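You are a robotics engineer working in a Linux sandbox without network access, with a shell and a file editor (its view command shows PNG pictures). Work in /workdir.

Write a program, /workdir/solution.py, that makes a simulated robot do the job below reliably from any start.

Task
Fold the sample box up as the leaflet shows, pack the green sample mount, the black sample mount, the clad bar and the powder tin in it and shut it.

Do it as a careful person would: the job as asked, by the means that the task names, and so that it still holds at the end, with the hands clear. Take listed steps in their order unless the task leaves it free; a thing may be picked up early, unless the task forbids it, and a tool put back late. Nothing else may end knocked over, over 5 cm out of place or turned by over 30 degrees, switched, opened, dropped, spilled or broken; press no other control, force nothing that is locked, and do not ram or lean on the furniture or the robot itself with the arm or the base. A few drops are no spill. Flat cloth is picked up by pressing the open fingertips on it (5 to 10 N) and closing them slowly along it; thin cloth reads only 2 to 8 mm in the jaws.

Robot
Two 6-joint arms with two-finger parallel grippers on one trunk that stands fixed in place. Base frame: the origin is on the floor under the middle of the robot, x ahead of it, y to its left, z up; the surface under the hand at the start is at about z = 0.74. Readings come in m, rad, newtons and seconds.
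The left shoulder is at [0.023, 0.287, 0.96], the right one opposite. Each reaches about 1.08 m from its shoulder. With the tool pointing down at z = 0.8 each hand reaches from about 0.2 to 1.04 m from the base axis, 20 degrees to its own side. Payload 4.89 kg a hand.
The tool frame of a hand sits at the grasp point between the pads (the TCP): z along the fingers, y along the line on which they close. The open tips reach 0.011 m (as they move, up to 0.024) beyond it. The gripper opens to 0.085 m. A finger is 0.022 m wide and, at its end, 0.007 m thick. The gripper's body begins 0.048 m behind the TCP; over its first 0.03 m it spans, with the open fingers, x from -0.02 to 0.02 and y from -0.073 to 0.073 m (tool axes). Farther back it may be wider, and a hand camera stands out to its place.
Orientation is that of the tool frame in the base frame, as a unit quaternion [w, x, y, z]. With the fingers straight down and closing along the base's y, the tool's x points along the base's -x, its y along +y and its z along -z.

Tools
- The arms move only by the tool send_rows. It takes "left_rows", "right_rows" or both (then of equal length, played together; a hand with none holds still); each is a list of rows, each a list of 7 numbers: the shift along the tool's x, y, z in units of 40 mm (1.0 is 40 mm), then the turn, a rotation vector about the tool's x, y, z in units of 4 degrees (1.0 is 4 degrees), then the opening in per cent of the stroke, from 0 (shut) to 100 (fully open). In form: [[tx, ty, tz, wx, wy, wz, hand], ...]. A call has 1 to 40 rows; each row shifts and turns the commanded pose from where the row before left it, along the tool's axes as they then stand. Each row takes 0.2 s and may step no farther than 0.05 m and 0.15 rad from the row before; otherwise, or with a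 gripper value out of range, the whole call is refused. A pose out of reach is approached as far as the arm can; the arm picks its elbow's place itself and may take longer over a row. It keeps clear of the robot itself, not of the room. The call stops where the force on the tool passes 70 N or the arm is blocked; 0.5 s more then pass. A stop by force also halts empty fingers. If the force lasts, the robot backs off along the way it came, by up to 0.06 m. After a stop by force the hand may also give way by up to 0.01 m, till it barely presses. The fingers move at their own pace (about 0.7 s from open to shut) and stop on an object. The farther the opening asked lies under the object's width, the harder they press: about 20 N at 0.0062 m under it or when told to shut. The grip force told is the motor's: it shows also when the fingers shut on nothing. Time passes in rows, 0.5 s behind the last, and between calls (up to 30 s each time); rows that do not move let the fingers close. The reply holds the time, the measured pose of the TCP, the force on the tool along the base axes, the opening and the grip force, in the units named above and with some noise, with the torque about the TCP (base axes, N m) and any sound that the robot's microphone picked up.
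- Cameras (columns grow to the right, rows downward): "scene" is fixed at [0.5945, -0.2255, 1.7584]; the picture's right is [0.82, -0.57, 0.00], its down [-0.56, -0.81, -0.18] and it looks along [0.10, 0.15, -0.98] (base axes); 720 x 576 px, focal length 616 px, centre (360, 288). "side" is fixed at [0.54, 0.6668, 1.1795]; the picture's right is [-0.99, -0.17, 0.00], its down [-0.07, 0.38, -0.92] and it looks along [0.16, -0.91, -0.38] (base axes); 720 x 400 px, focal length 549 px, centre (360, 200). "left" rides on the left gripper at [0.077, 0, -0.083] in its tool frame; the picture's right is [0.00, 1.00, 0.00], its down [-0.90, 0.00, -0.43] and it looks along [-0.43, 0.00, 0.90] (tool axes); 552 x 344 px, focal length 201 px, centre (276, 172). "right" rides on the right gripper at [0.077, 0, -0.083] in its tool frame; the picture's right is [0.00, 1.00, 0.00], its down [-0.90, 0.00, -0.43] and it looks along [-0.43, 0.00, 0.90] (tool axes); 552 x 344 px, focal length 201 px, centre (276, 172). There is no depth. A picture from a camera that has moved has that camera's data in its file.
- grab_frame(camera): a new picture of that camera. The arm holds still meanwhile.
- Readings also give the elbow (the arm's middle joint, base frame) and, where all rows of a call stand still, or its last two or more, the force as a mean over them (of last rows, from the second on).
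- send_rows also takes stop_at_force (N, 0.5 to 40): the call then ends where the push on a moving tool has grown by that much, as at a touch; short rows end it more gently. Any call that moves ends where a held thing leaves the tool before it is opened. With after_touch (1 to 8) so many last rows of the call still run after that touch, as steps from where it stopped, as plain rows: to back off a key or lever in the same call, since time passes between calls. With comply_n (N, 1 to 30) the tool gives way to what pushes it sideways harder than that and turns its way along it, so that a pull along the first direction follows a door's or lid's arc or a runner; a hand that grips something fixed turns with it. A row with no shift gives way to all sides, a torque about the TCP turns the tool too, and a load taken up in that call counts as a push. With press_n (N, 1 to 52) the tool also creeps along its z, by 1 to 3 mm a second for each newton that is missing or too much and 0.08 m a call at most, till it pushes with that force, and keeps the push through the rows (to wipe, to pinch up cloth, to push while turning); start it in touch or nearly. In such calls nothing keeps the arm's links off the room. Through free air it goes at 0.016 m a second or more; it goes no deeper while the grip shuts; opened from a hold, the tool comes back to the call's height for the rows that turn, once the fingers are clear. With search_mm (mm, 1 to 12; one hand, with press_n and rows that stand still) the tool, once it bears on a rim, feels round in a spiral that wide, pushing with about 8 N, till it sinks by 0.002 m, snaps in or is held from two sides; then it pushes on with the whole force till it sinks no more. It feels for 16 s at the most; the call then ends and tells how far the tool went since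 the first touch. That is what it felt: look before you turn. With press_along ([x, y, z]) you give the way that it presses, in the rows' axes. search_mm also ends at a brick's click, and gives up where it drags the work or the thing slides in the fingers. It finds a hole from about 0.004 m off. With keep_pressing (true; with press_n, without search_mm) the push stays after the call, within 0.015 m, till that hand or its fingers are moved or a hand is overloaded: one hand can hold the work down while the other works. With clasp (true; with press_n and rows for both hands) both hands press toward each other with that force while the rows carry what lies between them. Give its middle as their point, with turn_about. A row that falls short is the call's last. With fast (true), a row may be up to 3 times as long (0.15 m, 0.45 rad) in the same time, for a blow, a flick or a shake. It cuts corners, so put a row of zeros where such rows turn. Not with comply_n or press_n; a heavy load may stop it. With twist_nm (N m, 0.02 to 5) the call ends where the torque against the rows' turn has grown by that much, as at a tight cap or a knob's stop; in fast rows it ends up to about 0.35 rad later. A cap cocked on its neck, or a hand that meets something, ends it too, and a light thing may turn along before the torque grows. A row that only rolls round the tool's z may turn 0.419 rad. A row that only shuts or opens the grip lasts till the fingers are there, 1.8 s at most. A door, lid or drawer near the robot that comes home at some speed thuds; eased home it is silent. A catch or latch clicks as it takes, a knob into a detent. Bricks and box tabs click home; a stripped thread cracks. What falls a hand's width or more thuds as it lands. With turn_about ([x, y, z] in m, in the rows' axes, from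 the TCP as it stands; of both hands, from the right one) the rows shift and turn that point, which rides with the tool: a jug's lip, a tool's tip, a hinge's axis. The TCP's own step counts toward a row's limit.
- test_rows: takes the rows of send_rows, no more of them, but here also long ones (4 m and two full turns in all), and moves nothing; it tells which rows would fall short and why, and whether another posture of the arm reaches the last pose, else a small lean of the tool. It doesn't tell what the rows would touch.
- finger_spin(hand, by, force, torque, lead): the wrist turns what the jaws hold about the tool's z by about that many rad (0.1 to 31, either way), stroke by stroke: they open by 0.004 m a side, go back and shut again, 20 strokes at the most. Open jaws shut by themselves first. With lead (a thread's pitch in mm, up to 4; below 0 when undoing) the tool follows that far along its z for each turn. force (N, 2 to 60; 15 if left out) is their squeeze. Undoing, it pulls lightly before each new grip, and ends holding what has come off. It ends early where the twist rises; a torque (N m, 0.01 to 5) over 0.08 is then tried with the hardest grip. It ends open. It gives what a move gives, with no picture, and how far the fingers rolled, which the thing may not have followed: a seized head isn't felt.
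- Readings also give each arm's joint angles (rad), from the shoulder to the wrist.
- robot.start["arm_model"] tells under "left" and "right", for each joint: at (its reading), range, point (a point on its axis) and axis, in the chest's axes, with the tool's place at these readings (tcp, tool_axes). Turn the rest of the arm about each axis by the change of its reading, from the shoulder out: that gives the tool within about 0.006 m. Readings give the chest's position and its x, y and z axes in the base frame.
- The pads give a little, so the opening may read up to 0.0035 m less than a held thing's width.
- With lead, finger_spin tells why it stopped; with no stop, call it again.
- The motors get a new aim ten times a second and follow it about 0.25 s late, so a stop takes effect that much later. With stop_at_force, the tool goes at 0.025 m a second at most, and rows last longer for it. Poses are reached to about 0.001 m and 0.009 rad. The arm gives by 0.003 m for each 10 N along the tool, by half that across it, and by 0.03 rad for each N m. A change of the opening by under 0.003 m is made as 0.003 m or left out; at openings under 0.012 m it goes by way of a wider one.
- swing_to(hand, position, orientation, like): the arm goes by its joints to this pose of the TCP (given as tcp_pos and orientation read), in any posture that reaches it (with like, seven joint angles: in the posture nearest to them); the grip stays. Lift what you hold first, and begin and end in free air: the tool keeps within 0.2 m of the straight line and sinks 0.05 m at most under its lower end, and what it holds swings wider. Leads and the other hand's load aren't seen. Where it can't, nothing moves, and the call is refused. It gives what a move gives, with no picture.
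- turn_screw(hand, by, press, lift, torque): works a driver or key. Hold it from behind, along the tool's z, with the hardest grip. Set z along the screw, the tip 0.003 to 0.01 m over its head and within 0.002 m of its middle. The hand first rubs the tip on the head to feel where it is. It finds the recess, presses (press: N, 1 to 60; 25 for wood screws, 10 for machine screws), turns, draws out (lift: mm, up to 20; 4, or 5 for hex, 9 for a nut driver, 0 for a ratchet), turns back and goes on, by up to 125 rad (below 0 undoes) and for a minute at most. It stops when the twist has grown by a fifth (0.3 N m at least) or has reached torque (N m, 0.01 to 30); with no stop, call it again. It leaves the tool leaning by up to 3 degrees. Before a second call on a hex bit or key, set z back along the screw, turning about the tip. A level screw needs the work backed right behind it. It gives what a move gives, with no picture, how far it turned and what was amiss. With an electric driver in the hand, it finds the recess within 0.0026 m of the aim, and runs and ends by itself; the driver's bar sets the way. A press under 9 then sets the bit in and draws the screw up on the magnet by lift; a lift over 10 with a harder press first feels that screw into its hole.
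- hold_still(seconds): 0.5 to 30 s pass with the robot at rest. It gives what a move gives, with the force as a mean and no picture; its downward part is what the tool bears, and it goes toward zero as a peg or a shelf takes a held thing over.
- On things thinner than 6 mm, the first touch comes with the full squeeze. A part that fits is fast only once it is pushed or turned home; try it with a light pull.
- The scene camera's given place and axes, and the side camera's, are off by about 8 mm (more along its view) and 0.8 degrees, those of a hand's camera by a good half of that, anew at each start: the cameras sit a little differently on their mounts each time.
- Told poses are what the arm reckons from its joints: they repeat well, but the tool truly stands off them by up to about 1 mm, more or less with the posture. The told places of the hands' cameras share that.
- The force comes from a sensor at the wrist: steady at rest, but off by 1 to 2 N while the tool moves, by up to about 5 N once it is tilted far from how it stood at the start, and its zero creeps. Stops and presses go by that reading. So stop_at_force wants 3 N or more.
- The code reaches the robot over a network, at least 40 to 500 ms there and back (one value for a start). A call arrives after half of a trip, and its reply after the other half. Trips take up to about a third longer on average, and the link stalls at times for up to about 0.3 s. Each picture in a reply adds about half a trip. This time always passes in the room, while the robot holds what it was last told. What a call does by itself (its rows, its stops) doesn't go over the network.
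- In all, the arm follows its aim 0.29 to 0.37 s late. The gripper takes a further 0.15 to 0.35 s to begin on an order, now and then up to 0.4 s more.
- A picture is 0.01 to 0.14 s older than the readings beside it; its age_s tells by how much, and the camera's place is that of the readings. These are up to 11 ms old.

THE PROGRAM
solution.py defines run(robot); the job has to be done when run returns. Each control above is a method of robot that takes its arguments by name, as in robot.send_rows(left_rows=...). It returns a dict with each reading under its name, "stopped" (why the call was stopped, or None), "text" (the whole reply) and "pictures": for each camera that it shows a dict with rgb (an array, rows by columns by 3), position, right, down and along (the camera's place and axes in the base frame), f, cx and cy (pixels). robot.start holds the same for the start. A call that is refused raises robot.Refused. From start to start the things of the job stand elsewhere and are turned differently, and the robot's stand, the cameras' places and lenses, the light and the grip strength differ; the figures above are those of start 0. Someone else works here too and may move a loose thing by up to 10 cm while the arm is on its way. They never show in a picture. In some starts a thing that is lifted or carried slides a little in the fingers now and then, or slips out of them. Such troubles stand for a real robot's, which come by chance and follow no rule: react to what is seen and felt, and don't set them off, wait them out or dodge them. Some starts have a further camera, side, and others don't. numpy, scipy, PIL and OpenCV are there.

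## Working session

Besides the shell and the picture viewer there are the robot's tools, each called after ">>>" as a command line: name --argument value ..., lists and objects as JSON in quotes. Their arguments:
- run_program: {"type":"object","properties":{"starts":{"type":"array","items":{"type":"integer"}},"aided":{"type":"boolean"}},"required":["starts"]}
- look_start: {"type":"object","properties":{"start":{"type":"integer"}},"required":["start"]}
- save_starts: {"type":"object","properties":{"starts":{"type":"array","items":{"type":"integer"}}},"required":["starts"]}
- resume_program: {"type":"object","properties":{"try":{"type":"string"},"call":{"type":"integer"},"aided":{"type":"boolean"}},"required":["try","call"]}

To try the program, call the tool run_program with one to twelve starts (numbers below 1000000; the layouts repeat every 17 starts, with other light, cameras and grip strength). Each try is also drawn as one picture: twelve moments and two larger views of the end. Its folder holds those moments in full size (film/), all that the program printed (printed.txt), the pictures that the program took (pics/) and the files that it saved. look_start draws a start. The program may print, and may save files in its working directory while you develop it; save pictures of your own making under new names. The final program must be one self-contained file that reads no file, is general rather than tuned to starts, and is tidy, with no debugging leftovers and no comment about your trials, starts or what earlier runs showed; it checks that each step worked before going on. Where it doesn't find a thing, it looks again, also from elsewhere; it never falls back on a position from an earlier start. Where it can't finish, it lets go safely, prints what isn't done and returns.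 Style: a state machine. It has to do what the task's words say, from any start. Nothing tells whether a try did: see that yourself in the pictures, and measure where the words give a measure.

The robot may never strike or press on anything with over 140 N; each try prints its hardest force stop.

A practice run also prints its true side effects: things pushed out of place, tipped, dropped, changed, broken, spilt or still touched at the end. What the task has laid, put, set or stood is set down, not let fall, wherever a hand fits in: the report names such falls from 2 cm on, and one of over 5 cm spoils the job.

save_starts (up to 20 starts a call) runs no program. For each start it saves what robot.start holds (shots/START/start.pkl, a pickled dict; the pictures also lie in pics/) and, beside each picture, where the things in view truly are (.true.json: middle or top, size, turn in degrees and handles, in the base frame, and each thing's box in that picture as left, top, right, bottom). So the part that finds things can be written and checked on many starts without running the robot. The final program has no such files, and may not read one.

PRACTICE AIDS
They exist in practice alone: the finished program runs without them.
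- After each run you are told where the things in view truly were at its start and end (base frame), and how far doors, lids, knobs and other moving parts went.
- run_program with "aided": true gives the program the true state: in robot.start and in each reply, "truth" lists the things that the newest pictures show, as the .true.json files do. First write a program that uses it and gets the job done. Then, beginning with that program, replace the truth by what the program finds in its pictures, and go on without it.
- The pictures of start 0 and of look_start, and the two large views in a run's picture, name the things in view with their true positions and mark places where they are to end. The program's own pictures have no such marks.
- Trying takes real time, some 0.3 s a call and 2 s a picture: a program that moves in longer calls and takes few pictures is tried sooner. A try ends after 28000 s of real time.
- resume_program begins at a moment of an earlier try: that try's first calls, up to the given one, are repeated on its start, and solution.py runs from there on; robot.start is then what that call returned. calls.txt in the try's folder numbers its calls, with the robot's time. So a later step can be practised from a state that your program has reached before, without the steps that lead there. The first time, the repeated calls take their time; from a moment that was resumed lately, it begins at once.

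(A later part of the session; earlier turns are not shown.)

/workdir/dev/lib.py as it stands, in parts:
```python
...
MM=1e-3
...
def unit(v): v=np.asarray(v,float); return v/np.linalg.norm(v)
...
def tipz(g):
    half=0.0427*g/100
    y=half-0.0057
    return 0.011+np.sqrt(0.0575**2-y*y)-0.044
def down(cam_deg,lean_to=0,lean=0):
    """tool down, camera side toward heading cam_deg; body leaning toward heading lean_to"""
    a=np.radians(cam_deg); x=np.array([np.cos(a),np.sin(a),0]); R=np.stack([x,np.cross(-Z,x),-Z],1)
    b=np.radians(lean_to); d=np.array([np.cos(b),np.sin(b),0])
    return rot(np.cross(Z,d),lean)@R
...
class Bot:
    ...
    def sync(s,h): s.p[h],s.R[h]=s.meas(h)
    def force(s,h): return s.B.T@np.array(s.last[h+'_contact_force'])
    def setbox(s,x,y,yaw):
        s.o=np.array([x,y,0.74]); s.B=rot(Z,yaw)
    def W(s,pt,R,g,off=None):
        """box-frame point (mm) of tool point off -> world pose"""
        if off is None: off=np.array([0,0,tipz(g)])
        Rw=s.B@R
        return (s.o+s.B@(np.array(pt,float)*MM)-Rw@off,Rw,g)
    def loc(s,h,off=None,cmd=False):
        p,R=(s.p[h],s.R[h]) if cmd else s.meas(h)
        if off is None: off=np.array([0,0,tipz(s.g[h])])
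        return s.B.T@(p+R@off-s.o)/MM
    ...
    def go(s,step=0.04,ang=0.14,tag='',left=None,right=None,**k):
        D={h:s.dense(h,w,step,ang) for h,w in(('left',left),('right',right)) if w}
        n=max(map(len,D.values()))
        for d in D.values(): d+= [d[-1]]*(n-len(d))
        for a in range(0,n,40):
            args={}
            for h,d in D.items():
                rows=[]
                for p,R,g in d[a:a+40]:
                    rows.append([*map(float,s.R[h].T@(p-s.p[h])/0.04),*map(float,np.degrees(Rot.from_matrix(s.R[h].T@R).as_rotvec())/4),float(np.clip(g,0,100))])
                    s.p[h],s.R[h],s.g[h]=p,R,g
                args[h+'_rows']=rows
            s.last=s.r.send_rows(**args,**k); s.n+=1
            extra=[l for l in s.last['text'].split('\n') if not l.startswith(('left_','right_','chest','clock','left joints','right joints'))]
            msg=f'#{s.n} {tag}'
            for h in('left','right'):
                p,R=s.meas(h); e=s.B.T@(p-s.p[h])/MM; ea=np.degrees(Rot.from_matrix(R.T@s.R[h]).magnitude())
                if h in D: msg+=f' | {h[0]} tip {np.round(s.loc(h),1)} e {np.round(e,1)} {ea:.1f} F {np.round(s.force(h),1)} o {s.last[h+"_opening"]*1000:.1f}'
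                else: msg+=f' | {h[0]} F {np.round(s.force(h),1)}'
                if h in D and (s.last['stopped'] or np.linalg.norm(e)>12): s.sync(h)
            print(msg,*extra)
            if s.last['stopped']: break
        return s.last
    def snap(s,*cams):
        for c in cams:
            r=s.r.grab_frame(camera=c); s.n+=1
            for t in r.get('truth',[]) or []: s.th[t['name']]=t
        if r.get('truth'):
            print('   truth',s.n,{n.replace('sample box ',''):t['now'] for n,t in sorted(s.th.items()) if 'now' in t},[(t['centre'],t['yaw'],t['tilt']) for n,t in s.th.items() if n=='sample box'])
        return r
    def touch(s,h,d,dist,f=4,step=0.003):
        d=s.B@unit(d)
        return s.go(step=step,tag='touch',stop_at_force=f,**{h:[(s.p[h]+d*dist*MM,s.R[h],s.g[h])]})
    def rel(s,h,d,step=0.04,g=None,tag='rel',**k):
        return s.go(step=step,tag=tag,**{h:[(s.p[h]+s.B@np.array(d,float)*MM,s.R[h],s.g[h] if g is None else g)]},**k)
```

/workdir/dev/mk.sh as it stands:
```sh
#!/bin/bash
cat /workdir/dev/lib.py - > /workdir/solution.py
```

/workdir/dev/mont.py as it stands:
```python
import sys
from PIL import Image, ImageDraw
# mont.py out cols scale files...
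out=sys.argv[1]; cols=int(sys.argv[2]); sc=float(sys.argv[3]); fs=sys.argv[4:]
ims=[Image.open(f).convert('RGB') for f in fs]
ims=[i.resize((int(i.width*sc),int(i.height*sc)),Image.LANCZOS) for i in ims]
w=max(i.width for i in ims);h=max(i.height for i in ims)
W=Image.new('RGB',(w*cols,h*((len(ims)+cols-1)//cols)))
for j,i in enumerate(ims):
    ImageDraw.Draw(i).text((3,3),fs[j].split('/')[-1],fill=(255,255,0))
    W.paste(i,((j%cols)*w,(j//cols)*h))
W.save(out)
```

```bash
cd /workdir; d=$(ls -d runs/* | tail -1); echo $d; cat $d/printed.txt; ls $d/pics/*.png
```

```text
runs/003_start8
#1  | l tip [  0.2  60.4 150.5] e [0.3 0.4 0.5] 0.2 F [ 0.7  0.  -0.3] o 0.0 | r tip [   0.4 -144.6  119.4] e [ 0.3  0.3 -0.6] 0.3 F [-0.1 -0.6  1.5] o 0.0
#2  | l tip [-0.5 19.6 15. ] e [-0.5 -0.4  0.1] 0.1 F [ 0.6 -0.4 -0.5] o 0.0 | r tip [   0.2 -145.3    9.5] e [ 0.2  0.7 -0.5] 0.1 F [-0.5 -0.4  0.4] o 0.0
clock: 5.3
left_tcp_pos: [0.5627, -0.1061, 0.777]
left_orientation: [0.024, -0.113, 0.97, -0.215]
left_contact_force: [0.7, -0.2, -0.5]
left_wrist_torque: [0.02, 0.11, -0.07]
left_opening: 0.0
left_gripper_force: 20.9
left_joint angles: [0.515, 0.744, 0.0, 1.724, 2.773, 1.253, 0.796]
left_elbow: [0.3069, 0.2719, 1.273]
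right_tcp_pos: [0.6036, -0.2764, 0.7737]
right_orientation: [-0.001, 0.784, -0.62, 0.0]
right_contact_force: [-0.4, -0.5, 0.4]
right_wrist_torque: [0.09, -0.05, 0.02]
right_opening: 0.0
right_gripper_force: 21.5
right_joint angles: [0.016, 0.517, 0.0, 1.981, 2.501, 1.569, -1.785]
right_elbow: [0.2699, -0.41, 1.329]
left joints allow a turn about the tool's z of: [3.84, -2.269]
right joints allow a turn about the tool's z of: [4.712, -1.222]
chest position: [-0.0, 0.0001, 0.9602]
chest axes: [[1.0, 0.0, 0.0], [0.0, 1.0, 0.0], [0.0, 0.0, 1.0]]
#3 touch | l tip [-0.5 19.4  4.6] e [-0.5 -0.5  9.6] 0.2 F [ 0.6 -0.8  1.2] o 0.0 | r F [-0.1 -0.9  0.7] stopped in row 7 (left hand): the force on the tool changed by as much as was asked; the commanded pose now lies on the row's line, as far along as the tool got
clock: 7.4
left_tcp_pos: [0.5627, -0.1062, 0.7665]
left_orientation: [0.024, -0.112, 0.97, -0.216]
left_contact_force: [0.8, -0.6, 1.2]
left_wrist_torque: [0.01, 0.04, -0.06]
left_opening: 0.0
left_gripper_force: 21.5
left_joint angles: [0.515, 0.764, 0.0, 1.724, 2.796, 1.253, 0.796]
left_elbow: [0.312, 0.269, 1.2669]
right_tcp_pos: [0.6037, -0.2763, 0.7735]
right_orientation: [-0.001, 0.784, -0.62, 0.0]
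right_contact_force: [0.1, -0.9, 0.7]
right_wrist_torque: [0.15, 0.02, 0.01]
right_opening: 0.0
right_gripper_force: 20.5
right_joint angles: [0.016, 0.518, 0.0, 1.981, 2.501, 1.569, -1.785]
right_elbow: [0.2699, -0.41, 1.329]
left joints allow a turn about the tool's z of: [3.84, -2.269]
chest position: [-0.0, 0.0001, 0.9602]
chest axes: [[1.0, 0.0, 0.0], [0.0, 1.0, 0.0], [0.0, 0.0, 1.0]]
stopped in row 7 (left hand): the force on the tool changed by as much as was asked; the commanded pose now lies on the row's line, as far along as the tool got
#4 rel | l tip [-0.5 19.5  4.3] e [0.  0.1 1.7] 0.1 F [ 0.1 -0.5  3.7] o 0.0 | r F [-0.5 -0.9  0.5]
#5 touch | l F [ 0.7 -1.   1. ] | r tip [  -0.1 -145.3   -0.2] e [-0.1  0.6  9.8] 0.1 F [-0.4 -0.7  2.4] o 0.0 stopped in row 6 (right hand): the force on the tool changed by as much as was asked; the commanded pose now lies on the row's line, as far along as the tool got
#6 rel | l F [ 0.8 -1.1  0.4] | r tip [  -0.1 -145.1    0.9] e [ 0.   0.2 -0.4] 0.0 F [ 0.5 -0.7  0.9] o 0.0
#7 rel | l F [ 0.5 -0.9  0.6] | r tip [  -0.1 -145.1    0.9] e [ 0.   0.2 -0.4] 0.0 F [ 0.3 -0.9  0.9] o 0.0
   truth 11 {'back wall': 0.0, 'front wall': 0.0, 'inner wall': -0.0, 'left back ear': 0.0, 'left front ear': 0.0, 'left side': 0.0, 'right back ear': 0.0, 'right front ear': -0.0, 'right side': 0.0, 'wall top': -0.0} [([0.57, -0.135, 0.741], -77.0, 0)]
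#12 touch | l F [ 0.4 -0.1  0.5] | r tip [   0.  -135.6    1.5] e [ 0.  -0.2  0.2] 0.2 F [-0.6 -1.9  2. ] o 0.0
#13 rel | l F [ 0.2 -0.1  0.5] | r tip [  -0.1 -135.6    1.5] e [-0.1 -0.2  0.2] 0.2 F [-0.3 -1.4  1.8] o 0.0
#14 rel | l F [ 0.5 -0.4  0.5] | r tip [   0.1 -134.6    3.8] e [ 0.2  0.4 -0.5] 0.0 F [-1.3 -0.5  0.9] o 0.0
   truth 15 {'back wall': 0.0, 'front wall': 0.0, 'inner wall': -0.0, 'left back ear': 0.0, 'left front ear': 0.0, 'left side': 0.0, 'right back ear': 0.0, 'right front ear': 0.0, 'right side': 0.0, 'wall top': -0.0} [([0.569, -0.129, 0.741], -77.0, 0)]
#16 rel | l F [ 0.6 -0.2  0.6] | r tip [   0.3 -134.6    7.6] e [ 0.4 -0.4 -0.7] 0.2 F [-0.6 -0.6  1.2] o 0.0
   truth 17 {'back wall': 0.0, 'front wall': 0.0, 'inner wall': -0.0, 'left back ear': 0.0, 'left front ear': 0.0, 'left side': 0.0, 'right back ear': 0.0, 'right front ear': 0.0, 'right side': 0.0, 'wall top': -0.0} [([0.569, -0.129, 0.741], -77.0, 0)]
#18 rel | l F [ 0.5 -0.3  0.5] | r tip [   0.7 -132.5   12.6] e [ 0.8 -0.2 -0.7] 0.0 F [-0.5 -0.2  1. ] o 0.0
   truth 19 {'back wall': 0.0, 'front wall': 0.0, 'inner wall': -0.0, 'left back ear': 0.0, 'left front ear': -0.0, 'left side': 0.0, 'right back ear': 0.0, 'right front ear': 0.0, 'right side': 0.0, 'wall top': -0.0} [([0.569, -0.129, 0.741], -77.0, 0)]
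#20 rel | l F [ 0.7 -0.3  0.5] | r tip [   0.4 -129.4   17.6] e [ 0.5 -0.2 -0.7] 0.0 F [ 0.3 -0.5  1.7] o 0.0
   truth 22 {'back wall': 0.0, 'front wall': 0.0, 'inner wall': -0.0, 'left back ear': 0.0, 'left front ear': -0.0, 'left side': 0.0, 'right back ear': 0.0, 'right front ear': 0.0, 'right side': 0.0, 'wall top': -0.0} [([0.569, -0.129, 0.741], -77.0, 0)]
#23 rel | l F [ 0.7 -0.3  0.6] | r tip [   0.3 -119.2   17.7] e [ 0.4  0.  -0.6] 0.0 F [-0.5 -0.9  1.2] o 0.0
   truth 25 {'back wall': 0.0, 'front wall': 0.0, 'inner wall': -0.0, 'left back ear': 0.0, 'left front ear': -0.0, 'left side': 0.0, 'right back ear': 0.0, 'right front ear': 0.0, 'right side': 0.0, 'wall top': -0.0} [([0.569, -0.129, 0.741], -77.0, 0)]
#26 rel | l F [ 0.5 -0.2  0.5] | r tip [   0.5 -109.2   17.7] e [ 0.6  0.  -0.6] 0.0 F [-0.2 -0.6  0.3] o 0.0
   truth 28 {'back wall': 0.0, 'front wall': 0.0, 'inner wall': -0.0, 'left back ear': 0.0, 'left front ear': -0.0, 'left side': 0.0, 'right back ear': 0.0, 'right front ear': 0.0, 'right side': 0.0, 'wall top': -0.0} [([0.569, -0.129, 0.741], -77.0, 0)]
#29 rel | l F [ 0.2 -0.3  0.6] | r tip [ -0.1 -99.3  22. ] e [-0.  -0.1 -1.3] 0.0 F [-0.1 -0.1  0.7] o 0.0
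   truth 33 {'back wall': 0.0, 'front wall': 0.0, 'inner wall': -0.0, 'left back ear': 0.0, 'left front ear': -0.0, 'left side': 0.0, 'right back ear': 0.0, 'right front ear': 0.0, 'right side': 0.0, 'wall top': -0.0} [([0.569, -0.129, 0.741], -77.0, 0)]
#34 rel | l F [ 0.3 -0.1  0.5] | r tip [   0.6 -139.    22.5] e [ 0.7  0.2 -0.8] 0.0 F [-0.2  0.   1.4] o 0.0
   truth 38 {'back wall': 0.0, 'front wall': 0.0, 'inner wall': -0.0, 'left back ear': 0.0, 'left front ear': -0.0, 'left side': 0.0, 'right back ear': 0.0, 'right front ear': 0.0, 'right side': 0.0, 'wall top': -0.0} [([0.569, -0.129, 0.741], -77.0, 0)]
runs/003_start8/pics/000_left.png
runs/003_start8/pics/000_right.png
runs/003_start8/pics/000_scene.png
runs/003_start8/pics/000_side.png
runs/003_start8/pics/010_scene.png
runs/003_start8/pics/011_right.png
runs/003_start8/pics/012_left.png
runs/003_start8/pics/013_side.png
runs/003_start8/pics/018_right.png
runs/003_start8/pics/020_right.png
runs/003_start8/pics/023_right.png
runs/003_start8/pics/025_right.png
runs/003_start8/pics/026_left.png
runs/003_start8/pics/029_right.png
runs/003_start8/pics/030_left.png
runs/003_start8/pics/032_right.png
runs/003_start8/pics/033_left.png
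runs/003_start8/pics/036_right.png
runs/003_start8/pics/037_left.png
runs/003_start8/pics/038_scene.png
runs/003_start8/pics/039_side.png
runs/003_start8/pics/041_right.png
runs/003_start8/pics/042_left.png
runs/003_start8/pics/043_scene.png
runs/003_start8/pics/044_side.png
```

```bash
cd /workdir/runs/003_start8/pics; python3 /workdir/dev/mont.py /tmp/a.png 2 1.4 010_scene.png 013_side.png 011_right.png 012_left.png
```

```text
(no output)
```

View /tmp/a.png

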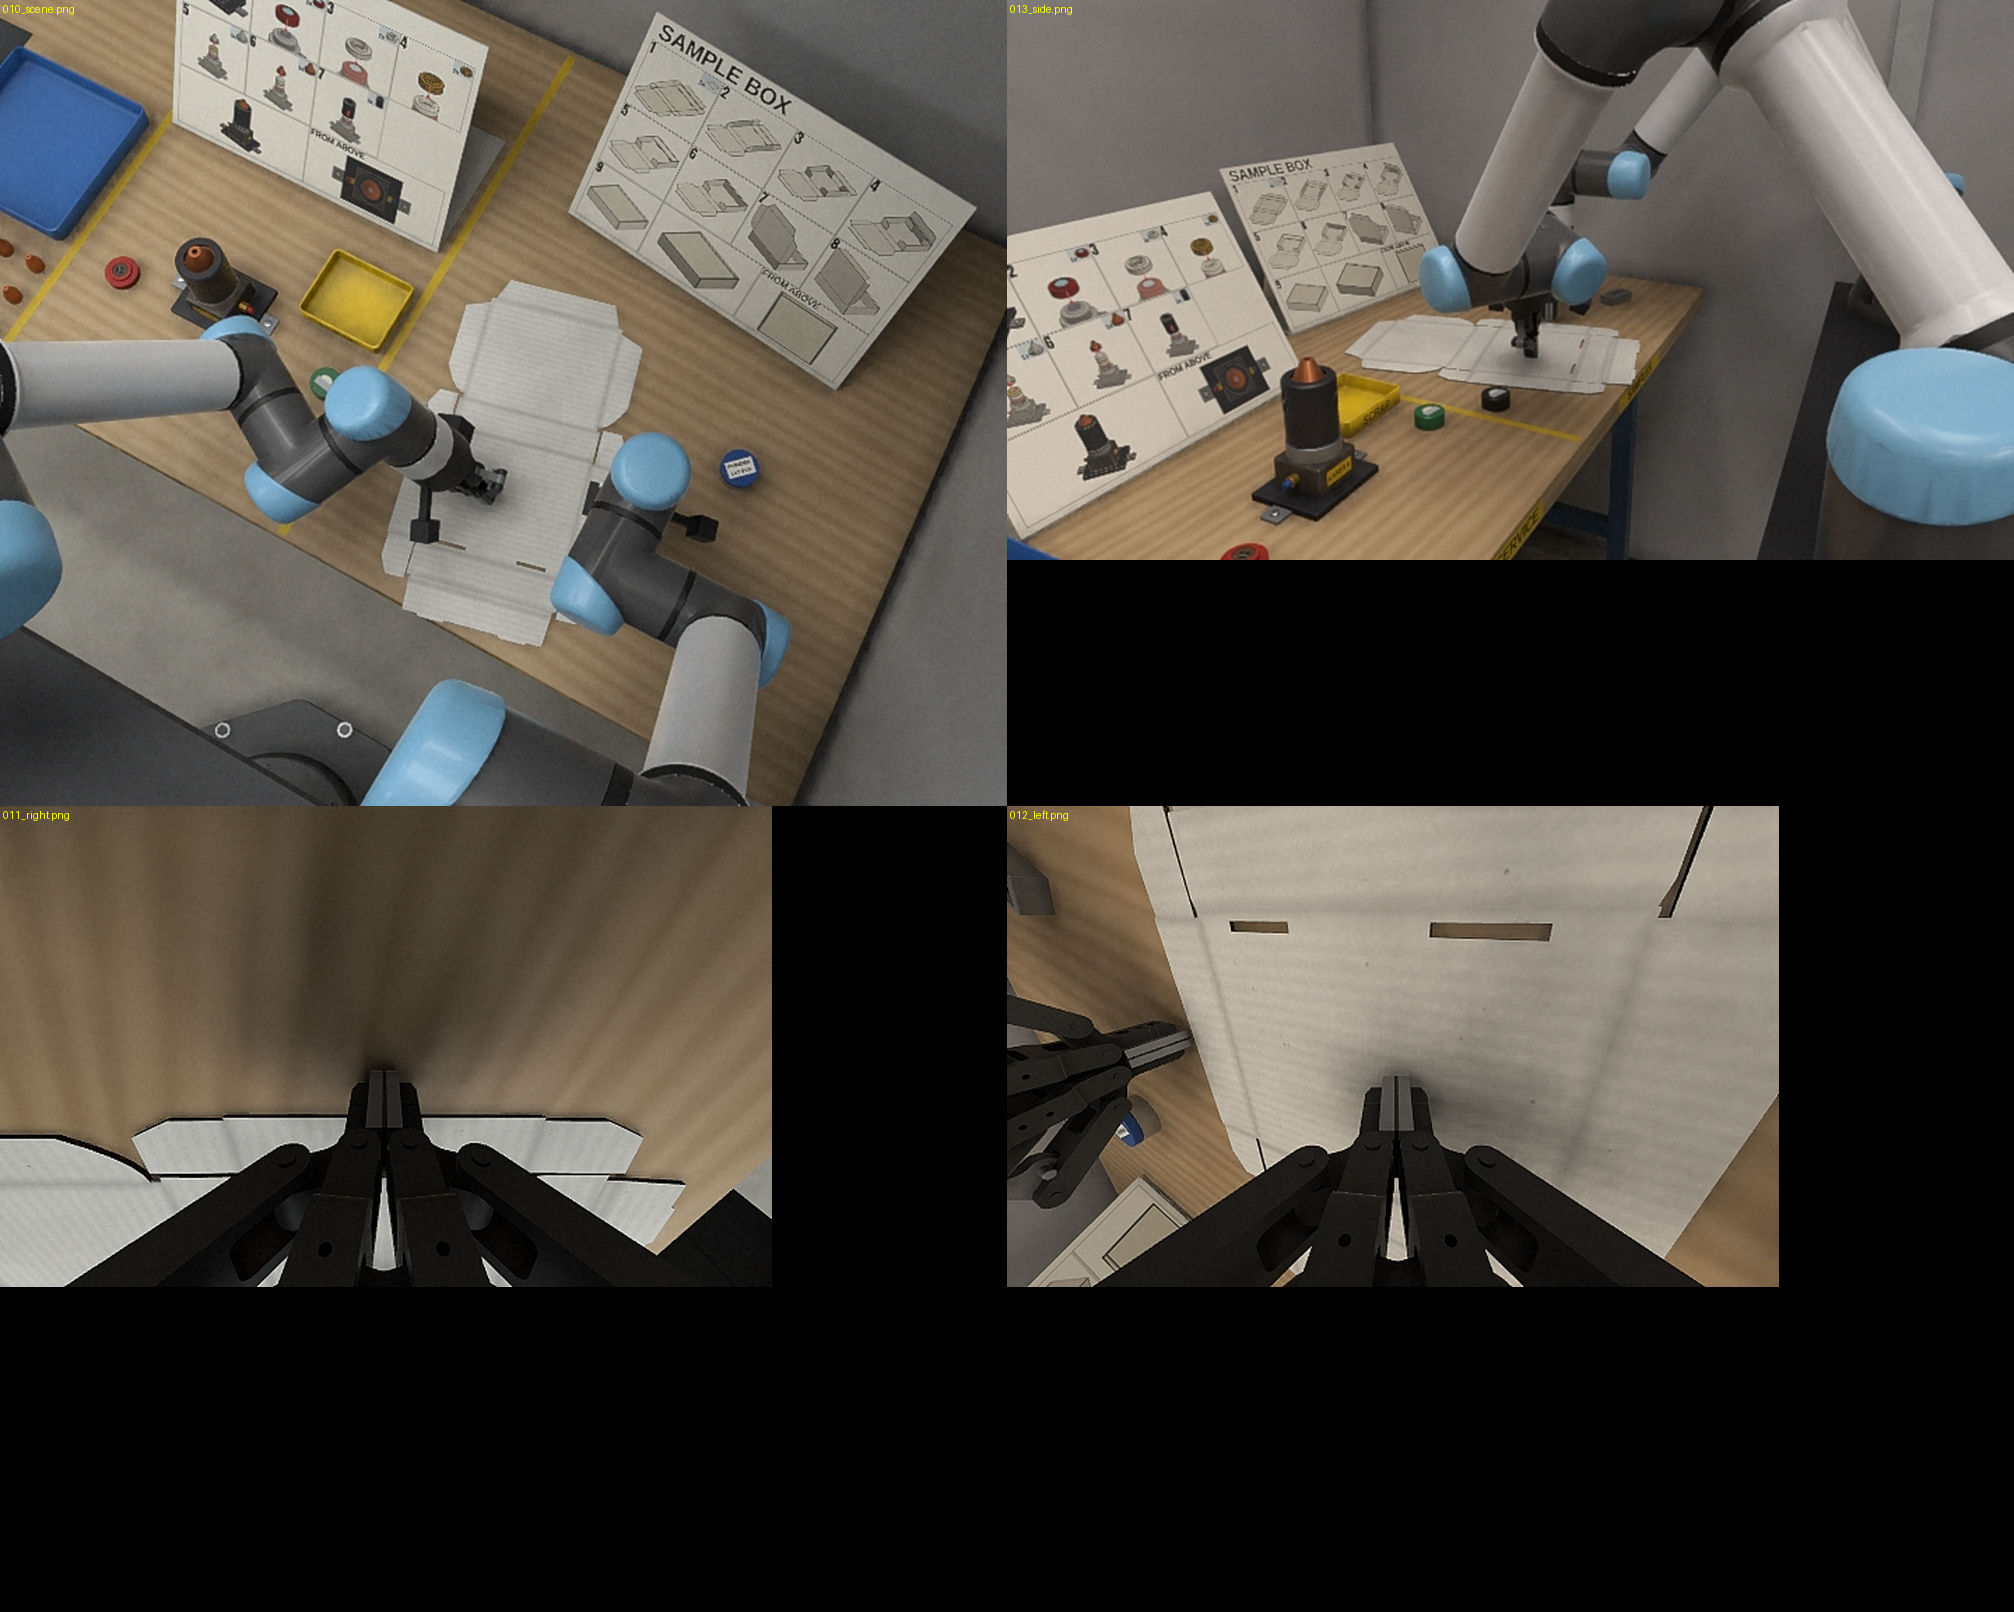

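```bash
cd /workdir; python3 - <<'E'
s=open('dev/lib.py').read()
s=s.replace("""            print(msg,*extra)
""","""            print(msg,*[x[:150] for x in extra],s.tr())
""")
s=s.replace("""    def snap(s,*cams):""","""    def tr(s):
        T=s.last.get('truth') or []
        out=[]
        for t in T:
            if 'now' in t and abs(t['now'])>0.5: out.append(''.join(w[0] for w in t['name'].split()[2:])+':%d'%t['now'])
            if t['name']=='sample box': out.append(str(np.round(s.B.T@(np.array(t['centre'])-s.o)/MM))+' %d %d'%(t['yaw'],t['tilt']))
        return 'T '+' '.join(sorted(out))
    def press(s,h,n=15,d=(0,0,-1),rows=6):
        a=s.R[h].T@(s.B@unit(d))
        s.last=s.r.send_rows(**{h+'_rows':[[0,0,0,0,0,0,s.g[h]]]*rows},press_n=n,keep_pressing=True,press_along=[float(v) for v in a]); s.n+=1
        s.sync(h)
        print(f'#{s.n} press',np.round(s.loc(h),1),np.round(s.force(h),1),[l for l in s.last['text'].split('\\n') if not l.startswith(('left_','right_','chest','clock','left joints','right joints'))])
    def snap(s,*cams):""")
open('dev/lib.py','w').write(s)
E
dev/mk.sh <<'E'
def run(robot):
    b=Bot(robot); b.setbox(0.570,-0.135,13.3)
    RL=down(180,90,25)
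    RR=down(-90)
    b.go(left=[b.W([0,60,150],RL,0),b.W([0,20,9],RL,0)],right=[b.W([0,-145,120],RR,0),b.W([0,-146,10],RR,0)])
    b.press('left',15)
    b.go(right=[b.W([0,-144,1.0],RR,0)])
    b.touch('right',Y,8,f=4,step=0.001)
    b.rel('right',[0,1,0])
    b.rel('right',[0,0.3,3],step=0.001)
    b.rel('right',[0,0.8,4],step=0.001)
    b.snap('left')
    b.rel('right',[0,2,5],step=0.001)
    b.rel('right',[0,3,5],step=0.001)
    b.snap('left')
    b.rel('right',[0,10,0],step=0.002)
    b.rel('right',[0,10,0],step=0.002)
    b.rel('right',[0,10,5],step=0.002)
    b.snap('left')
    b.rel('right',[0,-40,0],step=0.005)
    b.snap('left')
E
```

```text
(no output)
```

>>> run_program --starts '[8]' --aided true

```text
start 8: the program ran to its end; ended at 29 s after 17 calls; force stops 0; side effects: lab box is still touched; picture: runs/004_start8/film.png
truly, at the start (base frame, m): sample box middle [0.57, -0.135, 0.741], turned -77.0 degrees; green sample mount middle [0.594, 0.137, 0.75], turned -100.0 degrees; sample box inside top [0.572, -0.135, 0.743], turned -77.0 degrees; black sample mount middle [0.541, 0.054, 0.75], turned -107.0 degrees; clad bar middle [0.534, -0.432, 0.749], turned -110.0 degrees; powder tin middle [0.74, -0.37, 0.752], turned -47.0 degrees; outer cone middle [0.63, 0.315, 0.876], turned -90.0 degrees; sample box right front ear middle [0.501, -0.265, 0.741], turned to 0.0 degrees (shut 90.0, open 0.0); union nut middle [0.63, 0.315, 0.839], turned -90.0 degrees; sample box inner wall middle [0.432, -0.167, 0.741], turned to 0.0 degrees (shut 90.0, open 0.0); sample box right side middle [0.596, -0.243, 0.741], turned to 0.0 degrees (shut 90.0, open 0.0); sample box wall top middle [0.454, -0.162, 0.741], turned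 to 0.0 degrees (shut 90.0, open 0.0); sample box front wall middle [0.476, -0.157, 0.741], turned to -0.0 degrees (shut 90.0, open 0.0); sample box left side middle [0.545, -0.027, 0.741], turned to 0.0 degrees (shut 90.0, open 0.0); sample box left back ear middle [0.638, -0.005, 0.741], turned to 0.0 degrees (shut 90.0, open 0.0); scrap tray middle [0.71, 0.16, 0.752], turned -90.0 degrees
truly, at the end (base frame, m): sample box middle [0.571, -0.135, 0.741], turned -77.0 degrees; green sample mount middle [0.594, 0.137, 0.75], turned -100.0 degrees; sample box inside top [0.572, -0.135, 0.743], turned -77.0 degrees; black sample mount middle [0.541, 0.054, 0.75], turned -107.0 degrees; clad bar middle [0.534, -0.432, 0.749], turned -110.0 degrees; powder tin middle [0.74, -0.37, 0.752], turned -47.0 degrees; sample box right side middle [0.596, -0.243, 0.741], turned to 0.0 degrees (shut 90.0, open 0.0); sample box left side middle [0.545, -0.027, 0.741], turned to 0.0 degrees (shut 90.0, open 0.0); sample box front wall middle [0.477, -0.157, 0.741], turned to 0.0 degrees (shut 90.0, open 0.0); sample box back wall middle [0.664, -0.113, 0.741], turned to 0.0 degrees (shut 90.0, open 0.0); sample box right back ear middle [0.689, -0.221, 0.741], turned to 0.0 degrees (shut 90.0, open 0.0); sample box right front ear middle [0.501, -0.265, 0.742], turned to -0.0 degrees (shut 90.0, open 0.0); sample box wall top middle [0.455, -0.163, 0.742], turned to -0.0 degrees (shut 90.0, open 0.0); sample box left back ear middle [0.638, -0.005, 0.741], turned to 0.0 degrees (shut 90.0, open 0.0); sample box left front ear middle [0.45, -0.05, 0.742], turned to 0.0 degrees (shut 90.0, open 0.0); sample box inner wall middle [0.433, -0.168, 0.742], turned to -0.0 degrees (shut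 90.0, open 0.0)
truly, parts that move: sample box right front ear turns from 90 (shut) to 0 (open) degrees: 0 at the start, 0 to 0 on the way, -0 at the end; sample box inner wall turns from 90 (shut) to 0 (open) degrees: 0 at the start, 0 to 0 on the way, -0 at the end; sample box right side turns from 90 (shut) to 0 (open) degrees: 0 at the start, 0 to 8.1 on the way, 0 at the end; sample box wall top turns from 90 (shut) to 0 (open) degrees: 0 at the start, 0 to 0 on the way, -0 at the end; sample box front wall turns from 90 (shut) to 0 (open) degrees: -0 at the start, -0 to -0 on the way, 0 at the end; sample box left side turns from 90 (shut) to 0 (open) degrees: 0 at the start, 0 to 0 on the way, 0 at the end; sample box left back ear turns from 90 (shut) to 0 (open) degrees: 0 at the start, 0 to 0 on the way, 0 at the end; sample box back wall turns from 90 (shut) to 0 (open) degrees: -0 at the start, -0 to -0 on the way, 0 at the end
T [0. 0. 1.] -77 0
#4 touch | l F [-2.7  3.4 15.4] | r tip [   0.2 -141.2    1.2] e [ 0.2 -5.2  0.2] 0.1 F [ 1.  -1.8  0.9] o 0.0 stopped in row 6 (right hand): the force on the tool changed by as much as was asked; the commanded pose now lies on the row's line, as far along as t T [0. 0. 1.] -77 0
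#5 rel | l F [-3.   3.1 15.4] | r tip [   0.  -141.2    1. ] e [-0.1 -1.  -0.2] 0.1 F [ 1.8 -3.8  1.4] o 0.0 T [0. 0. 1.] -77 0
#6 rel | l F [-2.9  3.4 15.6] | r tip [  -0.  -141.1    3.1] e [-0.1 -1.1 -1.1] 0.3 F [-0.7 -4.6 -0.3] o 0.0 T [0. 0. 1.] -77 0 rs:2
#7 rel | l F [-2.7  3.4 15.3] | r tip [  -0.  -140.6    6.7] e [-0.1 -1.3 -1.5] 0.4 F [-0.2 -6.8 -1.9] o 0.0 T [0. 0. 1.] -77 0 rs:8
   truth 8 {'back wall': 0.0, 'front wall': 0.0, 'inner wall': -0.0, 'left back ear': 0.0, 'left front ear': 0.0, 'left side': 0.0, 'right back ear': 0.0, 'right front ear': -0.0, 'right side': 8.1, 'wall top': -0.0} [([0.57, -0.135, 0.741], -77.0, 0)]
#9 rel | l F [-2.6  3.1 15.4] | r tip [  -0.4 -136.5   12.4] e [-0.5  0.6 -0.8] 0.1 F [ 0.2 -0.7  0.7] o 0.0 T [0. 0. 1.] -77 0
#10 rel | l F [-2.4  3.  15.4] | r tip [   0.  -134.1   17.5] e [-0.2  0.  -0.7] 0.0 F [-0.5 -1.2  0.5] o 0.0 T [ 1. -0.  1.] -77 0
   truth 11 {'back wall': 0.0, 'front wall': 0.0, 'inner wall': -0.0, 'left back ear': 0.0, 'left front ear': 0.0, 'left side': 0.0, 'right back ear': 0.0, 'right front ear': -0.0, 'right side': 0.0, 'wall top': -0.0} [([0.571, -0.135, 0.741], -77.0, 0)]
#12 rel | l F [-2.3  2.9 15.1] | r tip [  -0.4 -124.5   17.7] e [-0.5 -0.4 -0.5] 0.2 F [-0.6  0.   0.1] o 0.0 T [ 1. -0.  1.] -77 0
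#13 rel | l F [-1.9  2.6 15.3] | r tip [  -0.2 -114.    17.6] e [-0.3  0.1 -0.6] 0.2 F [ 0.2 -0.   0.5] o 0.0 T [ 1. -0.  1.] -77 0
#14 rel | l F [-1.8  2.3 14.8] | r tip [   0.2 -103.6   22.2] e [ 0.1  0.5 -1. ] 0.2 F [-0.  -1.4  0.6] o 0.0 T [ 1. -0.  1.] -77 0
   truth 15 {'back wall': 0.0, 'front wall': 0.0, 'inner wall': -0.0, 'left back ear': 0.0, 'left front ear': 0.0, 'left side': 0.0, 'right back ear': 0.0, 'right front ear': -0.0, 'right side': 0.0, 'wall top': -0.0} [([0.571, -0.135, 0.741], -77.0, 0)]
#16 rel | l F [-1.5  2.4 15.1] | r tip [  -0.1 -144.    22. ] e [-0.3  0.1 -1.2] 0.1 F [-0.7 -0.4  0.4] o 0.0 T [ 1. -0.  1.] -77 0
   truth 17 {'back wall': 0.0, 'front wall': 0.0, 'inner wall': -0.0, 'left back ear': 0.0, 'left front ear': 0.0, 'left side': 0.0, 'right back ear': 0.0, 'right front ear': -0.0, 'right side': 0.0, 'wall top': -0.0} [([0.571, -0.135, 0.741], -77.0, 0)]
```

```bash
cd /workdir; d=$(ls -d runs/* | tail -1); echo $d; cat $d/printed.txt; ls $d/pics/*.png
```

```text
runs/004_start8
#1  | l tip [ 0.3 20.   8.8] e [ 0.2  0.  -0.2] 0.2 F [ 0.8 -0.2 -0.2] o 0.0 | r tip [  -0.1 -145.4    9.6] e [-0.1  0.5 -0.4] 0.2 F [0.2 0.3 1.1] o 0.0 T [0. 0. 1.] -77 0
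#2 press [ 0.2 19.8  3.4] [-2.8  3.  13.6] []
#3  | l F [-2.9  3.5 15.4] | r tip [  -0.1 -142.8    0.9] e [ 0.   1.2 -0.1] 0.3 F [ 0.6 -0.2  1.7] o 0.0 T [0. 0. 1.] -77 0
#4 touch | l F [-2.7  3.4 15.4] | r tip [   0.2 -141.2    1.2] e [ 0.2 -5.2  0.2] 0.1 F [ 1.  -1.8  0.9] o 0.0 stopped in row 6 (right hand): the force on the tool changed by as much as was asked; the commanded pose now lies on the row's line, as far along as t T [0. 0. 1.] -77 0
#5 rel | l F [-3.   3.1 15.4] | r tip [   0.  -141.2    1. ] e [-0.1 -1.  -0.2] 0.1 F [ 1.8 -3.8  1.4] o 0.0 T [0. 0. 1.] -77 0
#6 rel | l F [-2.9  3.4 15.6] | r tip [  -0.  -141.1    3.1] e [-0.1 -1.1 -1.1] 0.3 F [-0.7 -4.6 -0.3] o 0.0 T [0. 0. 1.] -77 0 rs:2
#7 rel | l F [-2.7  3.4 15.3] | r tip [  -0.  -140.6    6.7] e [-0.1 -1.3 -1.5] 0.4 F [-0.2 -6.8 -1.9] o 0.0 T [0. 0. 1.] -77 0 rs:8
   truth 8 {'back wall': 0.0, 'front wall': 0.0, 'inner wall': -0.0, 'left back ear': 0.0, 'left front ear': 0.0, 'left side': 0.0, 'right back ear': 0.0, 'right front ear': -0.0, 'right side': 8.1, 'wall top': -0.0} [([0.57, -0.135, 0.741], -77.0, 0)]
#9 rel | l F [-2.6  3.1 15.4] | r tip [  -0.4 -136.5   12.4] e [-0.5  0.6 -0.8] 0.1 F [ 0.2 -0.7  0.7] o 0.0 T [0. 0. 1.] -77 0
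#10 rel | l F [-2.4  3.  15.4] | r tip [   0.  -134.1   17.5] e [-0.2  0.  -0.7] 0.0 F [-0.5 -1.2  0.5] o 0.0 T [ 1. -0.  1.] -77 0
   truth 11 {'back wall': 0.0, 'front wall': 0.0, 'inner wall': -0.0, 'left back ear': 0.0, 'left front ear': 0.0, 'left side': 0.0, 'right back ear': 0.0, 'right front ear': -0.0, 'right side': 0.0, 'wall top': -0.0} [([0.571, -0.135, 0.741], -77.0, 0)]
#12 rel | l F [-2.3  2.9 15.1] | r tip [  -0.4 -124.5   17.7] e [-0.5 -0.4 -0.5] 0.2 F [-0.6  0.   0.1] o 0.0 T [ 1. -0.  1.] -77 0
#13 rel | l F [-1.9  2.6 15.3] | r tip [  -0.2 -114.    17.6] e [-0.3  0.1 -0.6] 0.2 F [ 0.2 -0.   0.5] o 0.0 T [ 1. -0.  1.] -77 0
#14 rel | l F [-1.8  2.3 14.8] | r tip [   0.2 -103.6   22.2] e [ 0.1  0.5 -1. ] 0.2 F [-0.  -1.4  0.6] o 0.0 T [ 1. -0.  1.] -77 0
   truth 15 {'back wall': 0.0, 'front wall': 0.0, 'inner wall': -0.0, 'left back ear': 0.0, 'left front ear': 0.0, 'left side': 0.0, 'right back ear': 0.0, 'right front ear': -0.0, 'right side': 0.0, 'wall top': -0.0} [([0.571, -0.135, 0.741], -77.0, 0)]
#16 rel | l F [-1.5  2.4 15.1] | r tip [  -0.1 -144.    22. ] e [-0.3  0.1 -1.2] 0.1 F [-0.7 -0.4  0.4] o 0.0 T [ 1. -0.  1.] -77 0
   truth 17 {'back wall': 0.0, 'front wall': 0.0, 'inner wall': -0.0, 'left back ear': 0.0, 'left front ear': 0.0, 'left side': 0.0, 'right back ear': 0.0, 'right front ear': -0.0, 'right side': 0.0, 'wall top': -0.0} [([0.571, -0.135, 0.741], -77.0, 0)]
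runs/004_start8/pics/000_left.png
runs/004_start8/pics/000_right.png
runs/004_start8/pics/000_scene.png
runs/004_start8/pics/000_side.png
runs/004_start8/pics/010_left.png
runs/004_start8/pics/014_left.png
runs/004_start8/pics/019_left.png
runs/004_start8/pics/021_left.png
```

```bash
cd /workdir; dev/mk.sh <<'E'
def run(robot):
    b=Bot(robot); b.setbox(0.570,-0.135,13.3)
    RL=down(180,90,25)
    RR=down(-90)
    off=np.array([-0.011,0,tipz(0)])
    def arc(th,r,t=-1.2,R=RR):
        a=np.radians(th)
        return b.W([0,-91.5-r*np.cos(a)+t*np.sin(a),1.5+r*np.sin(a)+t*np.cos(a)],R,0,off)
    b.go(left=[b.W([0,60,150],RL,0),b.W([0,30,9],RL,0)],right=[b.W([0,-145,120],RR,0),b.W([0,-146,10],RR,0)])
    b.press('left',25)
    b.go(right=[arc(0,42)])
    b.go(right=[arc(0,36)],step=0.002)
    for th in (4,8,12,16,20,25,30,40):
        b.go(right=[arc(th,36)]*1,step=0.0015,tag=str(th))
    b.snap('left')
    b.go(right=[arc(40,48)],step=0.004)
    b.go(right=[arc(40,48)],step=0.004)
    b.snap('left')
E
```

```text
(no output)
```

>>> run_program --starts '[8]' --aided true

```text
start 8: the program ran to its end; ended at 25 s after 16 calls; force stops 0; side effects: lab box is still touched; picture: runs/005_start8/film.png
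truly, at the start (base frame, m): sample box middle [0.57, -0.135, 0.741], turned -77.0 degrees; green sample mount middle [0.594, 0.137, 0.75], turned -100.0 degrees; sample box inside top [0.572, -0.135, 0.743], turned -77.0 degrees; black sample mount middle [0.541, 0.054, 0.75], turned -107.0 degrees; clad bar middle [0.534, -0.432, 0.749], turned -110.0 degrees; powder tin middle [0.74, -0.37, 0.752], turned -47.0 degrees; outer cone middle [0.63, 0.315, 0.876], turned -90.0 degrees; sample box right front ear middle [0.501, -0.265, 0.741], turned to 0.0 degrees (shut 90.0, open 0.0); union nut middle [0.63, 0.315, 0.839], turned -90.0 degrees; sample box inner wall middle [0.432, -0.167, 0.741], turned to 0.0 degrees (shut 90.0, open 0.0); sample box right side middle [0.596, -0.243, 0.741], turned to 0.0 degrees (shut 90.0, open 0.0); sample box wall top middle [0.454, -0.162, 0.741], turned to 0.0 degrees (shut 90.0, open 0.0); sample box front wall middle [0.476, -0.157, 0.741], turned to -0.0 degrees (shut 90.0, open 0.0); sample box left side middle [0.545, -0.027, 0.741], turned to 0.0 degrees (shut 90.0, open 0.0); sample box left back ear middle [0.638, -0.005, 0.741], turned to 0.0 degrees (shut 90.0, open 0.0); scrap tray middle [0.71, 0.16, 0.752], turned -90.0 degrees
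truly, at the end (base frame, m): sample box middle [0.571, -0.135, 0.741], turned -77.0 degrees; green sample mount middle [0.594, 0.137, 0.75], turned -100.0 degrees; sample box inside top [0.572, -0.135, 0.743], turned -77.0 degrees; black sample mount middle [0.541, 0.054, 0.75], turned -107.0 degrees; clad bar middle [0.534, -0.432, 0.749], turned -110.0 degrees; powder tin middle [0.74, -0.37, 0.752], turned -47.0 degrees; sample box right side middle [0.596, -0.243, 0.741], turned to 0.0 degrees (shut 90.0, open 0.0); sample box left side middle [0.545, -0.027, 0.741], turned to 0.1 degrees (shut 90.0, open 0.0); sample box front wall middle [0.477, -0.157, 0.741], turned to 0.0 degrees (shut 90.0, open 0.0); sample box back wall middle [0.664, -0.113, 0.741], turned to 0.1 degrees (shut 90.0, open 0.0); sample box right back ear middle [0.689, -0.221, 0.741], turned to 0.1 degrees (shut 90.0, open 0.0); sample box right front ear middle [0.501, -0.265, 0.742], turned to -0.0 degrees (shut 90.0, open 0.0); sample box left back ear middle [0.638, -0.005, 0.742], turned to 0.1 degrees (shut 90.0, open 0.0); sample box left front ear middle [0.45, -0.049, 0.742], turned to 0.0 degrees (shut 90.0, open 0.0); sample box wall top middle [0.455, -0.162, 0.742], turned to -0.0 degrees (shut 90.0, open 0.0); sample box inner wall middle [0.433, -0.167, 0.742], turned to -0.0 degrees (shut 90.0, open 0.0)
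truly, parts that move: sample box right front ear turns from 90 (shut) to 0 (open) degrees: 0 at the start, 0 to 0 on the way, -0 at the end; sample box inner wall turns from 90 (shut) to 0 (open) degrees: 0 at the start, 0 to 0 on the way, -0 at the end; sample box right side turns from 90 (shut) to 0 (open) degrees: 0 at the start, 0 to 12.4 on the way, 0 at the end; sample box wall top turns from 90 (shut) to 0 (open) degrees: 0 at the start, 0 to 0 on the way, -0 at the end; sample box front wall turns from 90 (shut) to 0 (open) degrees: -0 at the start, -0 to -0 on the way, 0 at the end; sample box left side turns from 90 (shut) to 0 (open) degrees: 0 at the start, 0 to 0.1 on the way, 0.1 at the end; sample box left back ear turns from 90 (shut) to 0 (open) degrees: 0 at the start, 0 to 0.1 on the way, 0.1 at the end; sample box right back ear turns from 90 (shut) to 0 (open) degrees: 0 at the start, 0 to 0.1 on the way, 0.1 at the end
#1  | l tip [-0.  30.2  9. ] e [-0.   0.2  0.1] 0.3 F [ 0.9 -0.3 -0.1] o 0.0 | r tip [   0.1 -145.6   10. ] e [ 0.1  0.5 -0. ] 0.2 F [-0.   0.3  0.8] o 0.0 T [0. 0. 1.] -77 0
#2 press [-0.3 30.1  3.1] [-5.4  4.1 25.4] []
#3  | l F [-4.8  4.  25.6] | r tip [   0.  -144.     0.1] e [-0.   0.5 -0.2] 0.2 F [ 0.2 -0.   1.4] o 0.0 T [0. 0. 1.] -77 0
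#4  | l F [-5.1  4.3 25.3] | r tip [  -0.3 -141.1    0.9] e [-0.3 -2.3  0.6] 0.7 F [-0.8 -9.4  2.3] o 0.0 T [0. 0. 1.] -77 0
#5 4 | l F [-5.   4.3 25.3] | r tip [  -0.1 -141.3    2.9] e [-0.1 -2.5  0.1] 0.8 F [  0.8 -10.    0. ] o 0.0 T [0. 0. 1.] -77 0 rs:3
#6 8 | l F [-4.8  4.4 25.6] | r tip [  -0.2 -140.7    5.1] e [-0.2 -2.  -0.2] 0.8 F [  2.1 -10.2  -1.2] o 0.0 T [0. 0. 1.] -77 0 rs:6
#7 12 | l F [-4.8  4.4 25.4] | r tip [  -0.2 -140.4    7.3] e [-0.2 -2.  -0.5] 0.8 F [ 1.4 -9.8 -2.3] o 0.0 T [0. 0. 1.] -77 0 rs:9
#8 16 | l F [-4.7  4.6 25.7] | r tip [  -0.3 -140.     9.5] e [-0.3 -2.2 -0.8] 0.8 F [ 0.3 -9.5 -2.6] o 0.0 T [0. 0. 1.] -77 0 rs:12
#9 20 | l F [-4.6  3.7 25.2] | r tip [  -0.1 -135.8   12.7] e [-0.1  1.  -0. ] 0.2 F [-0.2 -0.9  0.9] o 0.0 T [0. 0. 1.] -77 0
#10 25 | l F [-4.3  3.9 25.3] | r tip [   0.  -135.    15.8] e [-0.   0.7  0.2] 0.2 F [-0.5 -0.9  0.6] o 0.0 T [0. 0. 1.] -77 0
#11 30 | l F [-4.   3.9 25. ] | r tip [   0.1 -133.    18.5] e [0.  1.3 0. ] 0.2 F [-0.2 -0.9  0.8] o 0.0 T [ 1. -0.  1.] -77 0
#12 40 | l F [-4.1  4.1 25.2] | r tip [  -0.  -129.9   23.8] e [-0.1  1.   0.1] 0.2 F [-0.8 -0.2  0. ] o 0.0 T [ 1. -0.  1.] -77 0
   truth 13 {'back wall': 0.1, 'front wall': 0.0, 'inner wall': -0.0, 'left back ear': 0.1, 'left front ear': 0.0, 'left side': 0.1, 'right back ear': 0.1, 'right front ear': -0.0, 'right side': 0.0, 'wall top': -0.0} [([0.571, -0.135, 0.741], -77.0, 0)]
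#14  | l F [-3.9  3.6 25.2] | r tip [  -0.3 -138.8   31.7] e [-0.3  1.3  0.2] 0.2 F [0.3 0.  0.7] o 0.0 T [ 1. -0.  1.] -77 0
#15  | l F [-4.   3.7 25.2] | r tip [  -0.2 -138.7   31.9] e [-0.3  1.4  0.4] 0.2 F [-0.1  0.3  1.1] o 0.0 T [ 1. -0.  1.] -77 0
   truth 16 {'back wall': 0.1, 'front wall': 0.0, 'inner wall': -0.0, 'left back ear': 0.1, 'left front ear': 0.0, 'left side': 0.1, 'right back ear': 0.1, 'right front ear': -0.0, 'right side': 0.0, 'wall top': -0.0} [([0.571, -0.135, 0.741], -77.0, 0)]
```

```bash
cd /workdir; d=$(ls -d runs/* | tail -1); echo $d; cut -c1-220 $d/printed.txt
```

```text
runs/005_start8
#1  | l tip [-0.  30.2  9. ] e [-0.   0.2  0.1] 0.3 F [ 0.9 -0.3 -0.1] o 0.0 | r tip [   0.1 -145.6   10. ] e [ 0.1  0.5 -0. ] 0.2 F [-0.   0.3  0.8] o 0.0 T [0. 0. 1.] -77 0
#2 press [-0.3 30.1  3.1] [-5.4  4.1 25.4] []
#3  | l F [-4.8  4.  25.6] | r tip [   0.  -144.     0.1] e [-0.   0.5 -0.2] 0.2 F [ 0.2 -0.   1.4] o 0.0 T [0. 0. 1.] -77 0
#4  | l F [-5.1  4.3 25.3] | r tip [  -0.3 -141.1    0.9] e [-0.3 -2.3  0.6] 0.7 F [-0.8 -9.4  2.3] o 0.0 T [0. 0. 1.] -77 0
#5 4 | l F [-5.   4.3 25.3] | r tip [  -0.1 -141.3    2.9] e [-0.1 -2.5  0.1] 0.8 F [  0.8 -10.    0. ] o 0.0 T [0. 0. 1.] -77 0 rs:3
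#6 8 | l F [-4.8  4.4 25.6] | r tip [  -0.2 -140.7    5.1] e [-0.2 -2.  -0.2] 0.8 F [  2.1 -10.2  -1.2] o 0.0 T [0. 0. 1.] -77 0 rs:6
#7 12 | l F [-4.8  4.4 25.4] | r tip [  -0.2 -140.4    7.3] e [-0.2 -2.  -0.5] 0.8 F [ 1.4 -9.8 -2.3] o 0.0 T [0. 0. 1.] -77 0 rs:9
#8 16 | l F [-4.7  4.6 25.7] | r tip [  -0.3 -140.     9.5] e [-0.3 -2.2 -0.8] 0.8 F [ 0.3 -9.5 -2.6] o 0.0 T [0. 0. 1.] -77 0 rs:12
#9 20 | l F [-4.6  3.7 25.2] | r tip [  -0.1 -135.8   12.7] e [-0.1  1.  -0. ] 0.2 F [-0.2 -0.9  0.9] o 0.0 T [0. 0. 1.] -77 0
#10 25 | l F [-4.3  3.9 25.3] | r tip [   0.  -135.    15.8] e [-0.   0.7  0.2] 0.2 F [-0.5 -0.9  0.6] o 0.0 T [0. 0. 1.] -77 0
#11 30 | l F [-4.   3.9 25. ] | r tip [   0.1 -133.    18.5] e [0.  1.3 0. ] 0.2 F [-0.2 -0.9  0.8] o 0.0 T [ 1. -0.  1.] -77 0
#12 40 | l F [-4.1  4.1 25.2] | r tip [  -0.  -129.9   23.8] e [-0.1  1.   0.1] 0.2 F [-0.8 -0.2  0. ] o 0.0 T [ 1. -0.  1.] -77 0
   truth 13 {'back wall': 0.1, 'front wall': 0.0, 'inner wall': -0.0, 'left back ear': 0.1, 'left front ear': 0.0, 'left side': 0.1, 'right back ear': 0.1, 'right front ear': -0.0, 'right side': 0.0, 'wall top': -0.0} [(
#14  | l F [-3.9  3.6 25.2] | r tip [  -0.3 -138.8   31.7] e [-0.3  1.3  0.2] 0.2 F [0.3 0.  0.7] o 0.0 T [ 1. -0.  1.] -77 0
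#15  | l F [-4.   3.7 25.2] | r tip [  -0.2 -138.7   31.9] e [-0.3  1.4  0.4] 0.2 F [-0.1  0.3  1.1] o 0.0 T [ 1. -0.  1.] -77 0
   truth 16 {'back wall': 0.1, 'front wall': 0.0, 'inner wall': -0.0, 'left back ear': 0.1, 'left front ear': 0.0, 'left side': 0.1, 'right back ear': 0.1, 'right front ear': -0.0, 'right side': 0.0, 'wall top': -0.0} [(
```

```bash
cd /workdir; dev/mk.sh <<'E'
def run(robot):
    b=Bot(robot); b.setbox(0.570,-0.135,13.3)
    RL=down(180,90,25)
    RR=down(-90)
    off=np.array([-0.011,0,tipz(0)])
    def arc(th,r,t=-1.2,R=RR):
        a=np.radians(th)
        return b.W([0,-91.5-r*np.cos(a)+t*np.sin(a),1.5+r*np.sin(a)+t*np.cos(a)],R,0,off)
    b.go(left=[b.W([0,60,150],RL,0),b.W([0,30,9],RL,0)],right=[b.W([0,-145,120],RR,0),b.W([0,-146,10],RR,0)])
    b.press('left',35)
    b.go(right=[arc(0,42,-1.6)])
    b.go(right=[arc(0,32,-1.6)],step=0.003)
    for th in (10,18,26,34,42,55):
        b.go(right=[arc(th,32)]*1,step=0.002,tag=str(th))
    b.snap('left')
    b.go(right=[arc(55,48)],step=0.004)
    b.go(right=[arc(55,48)],step=0.004)
    b.snap('left')
E
```

```text
(no output)
```

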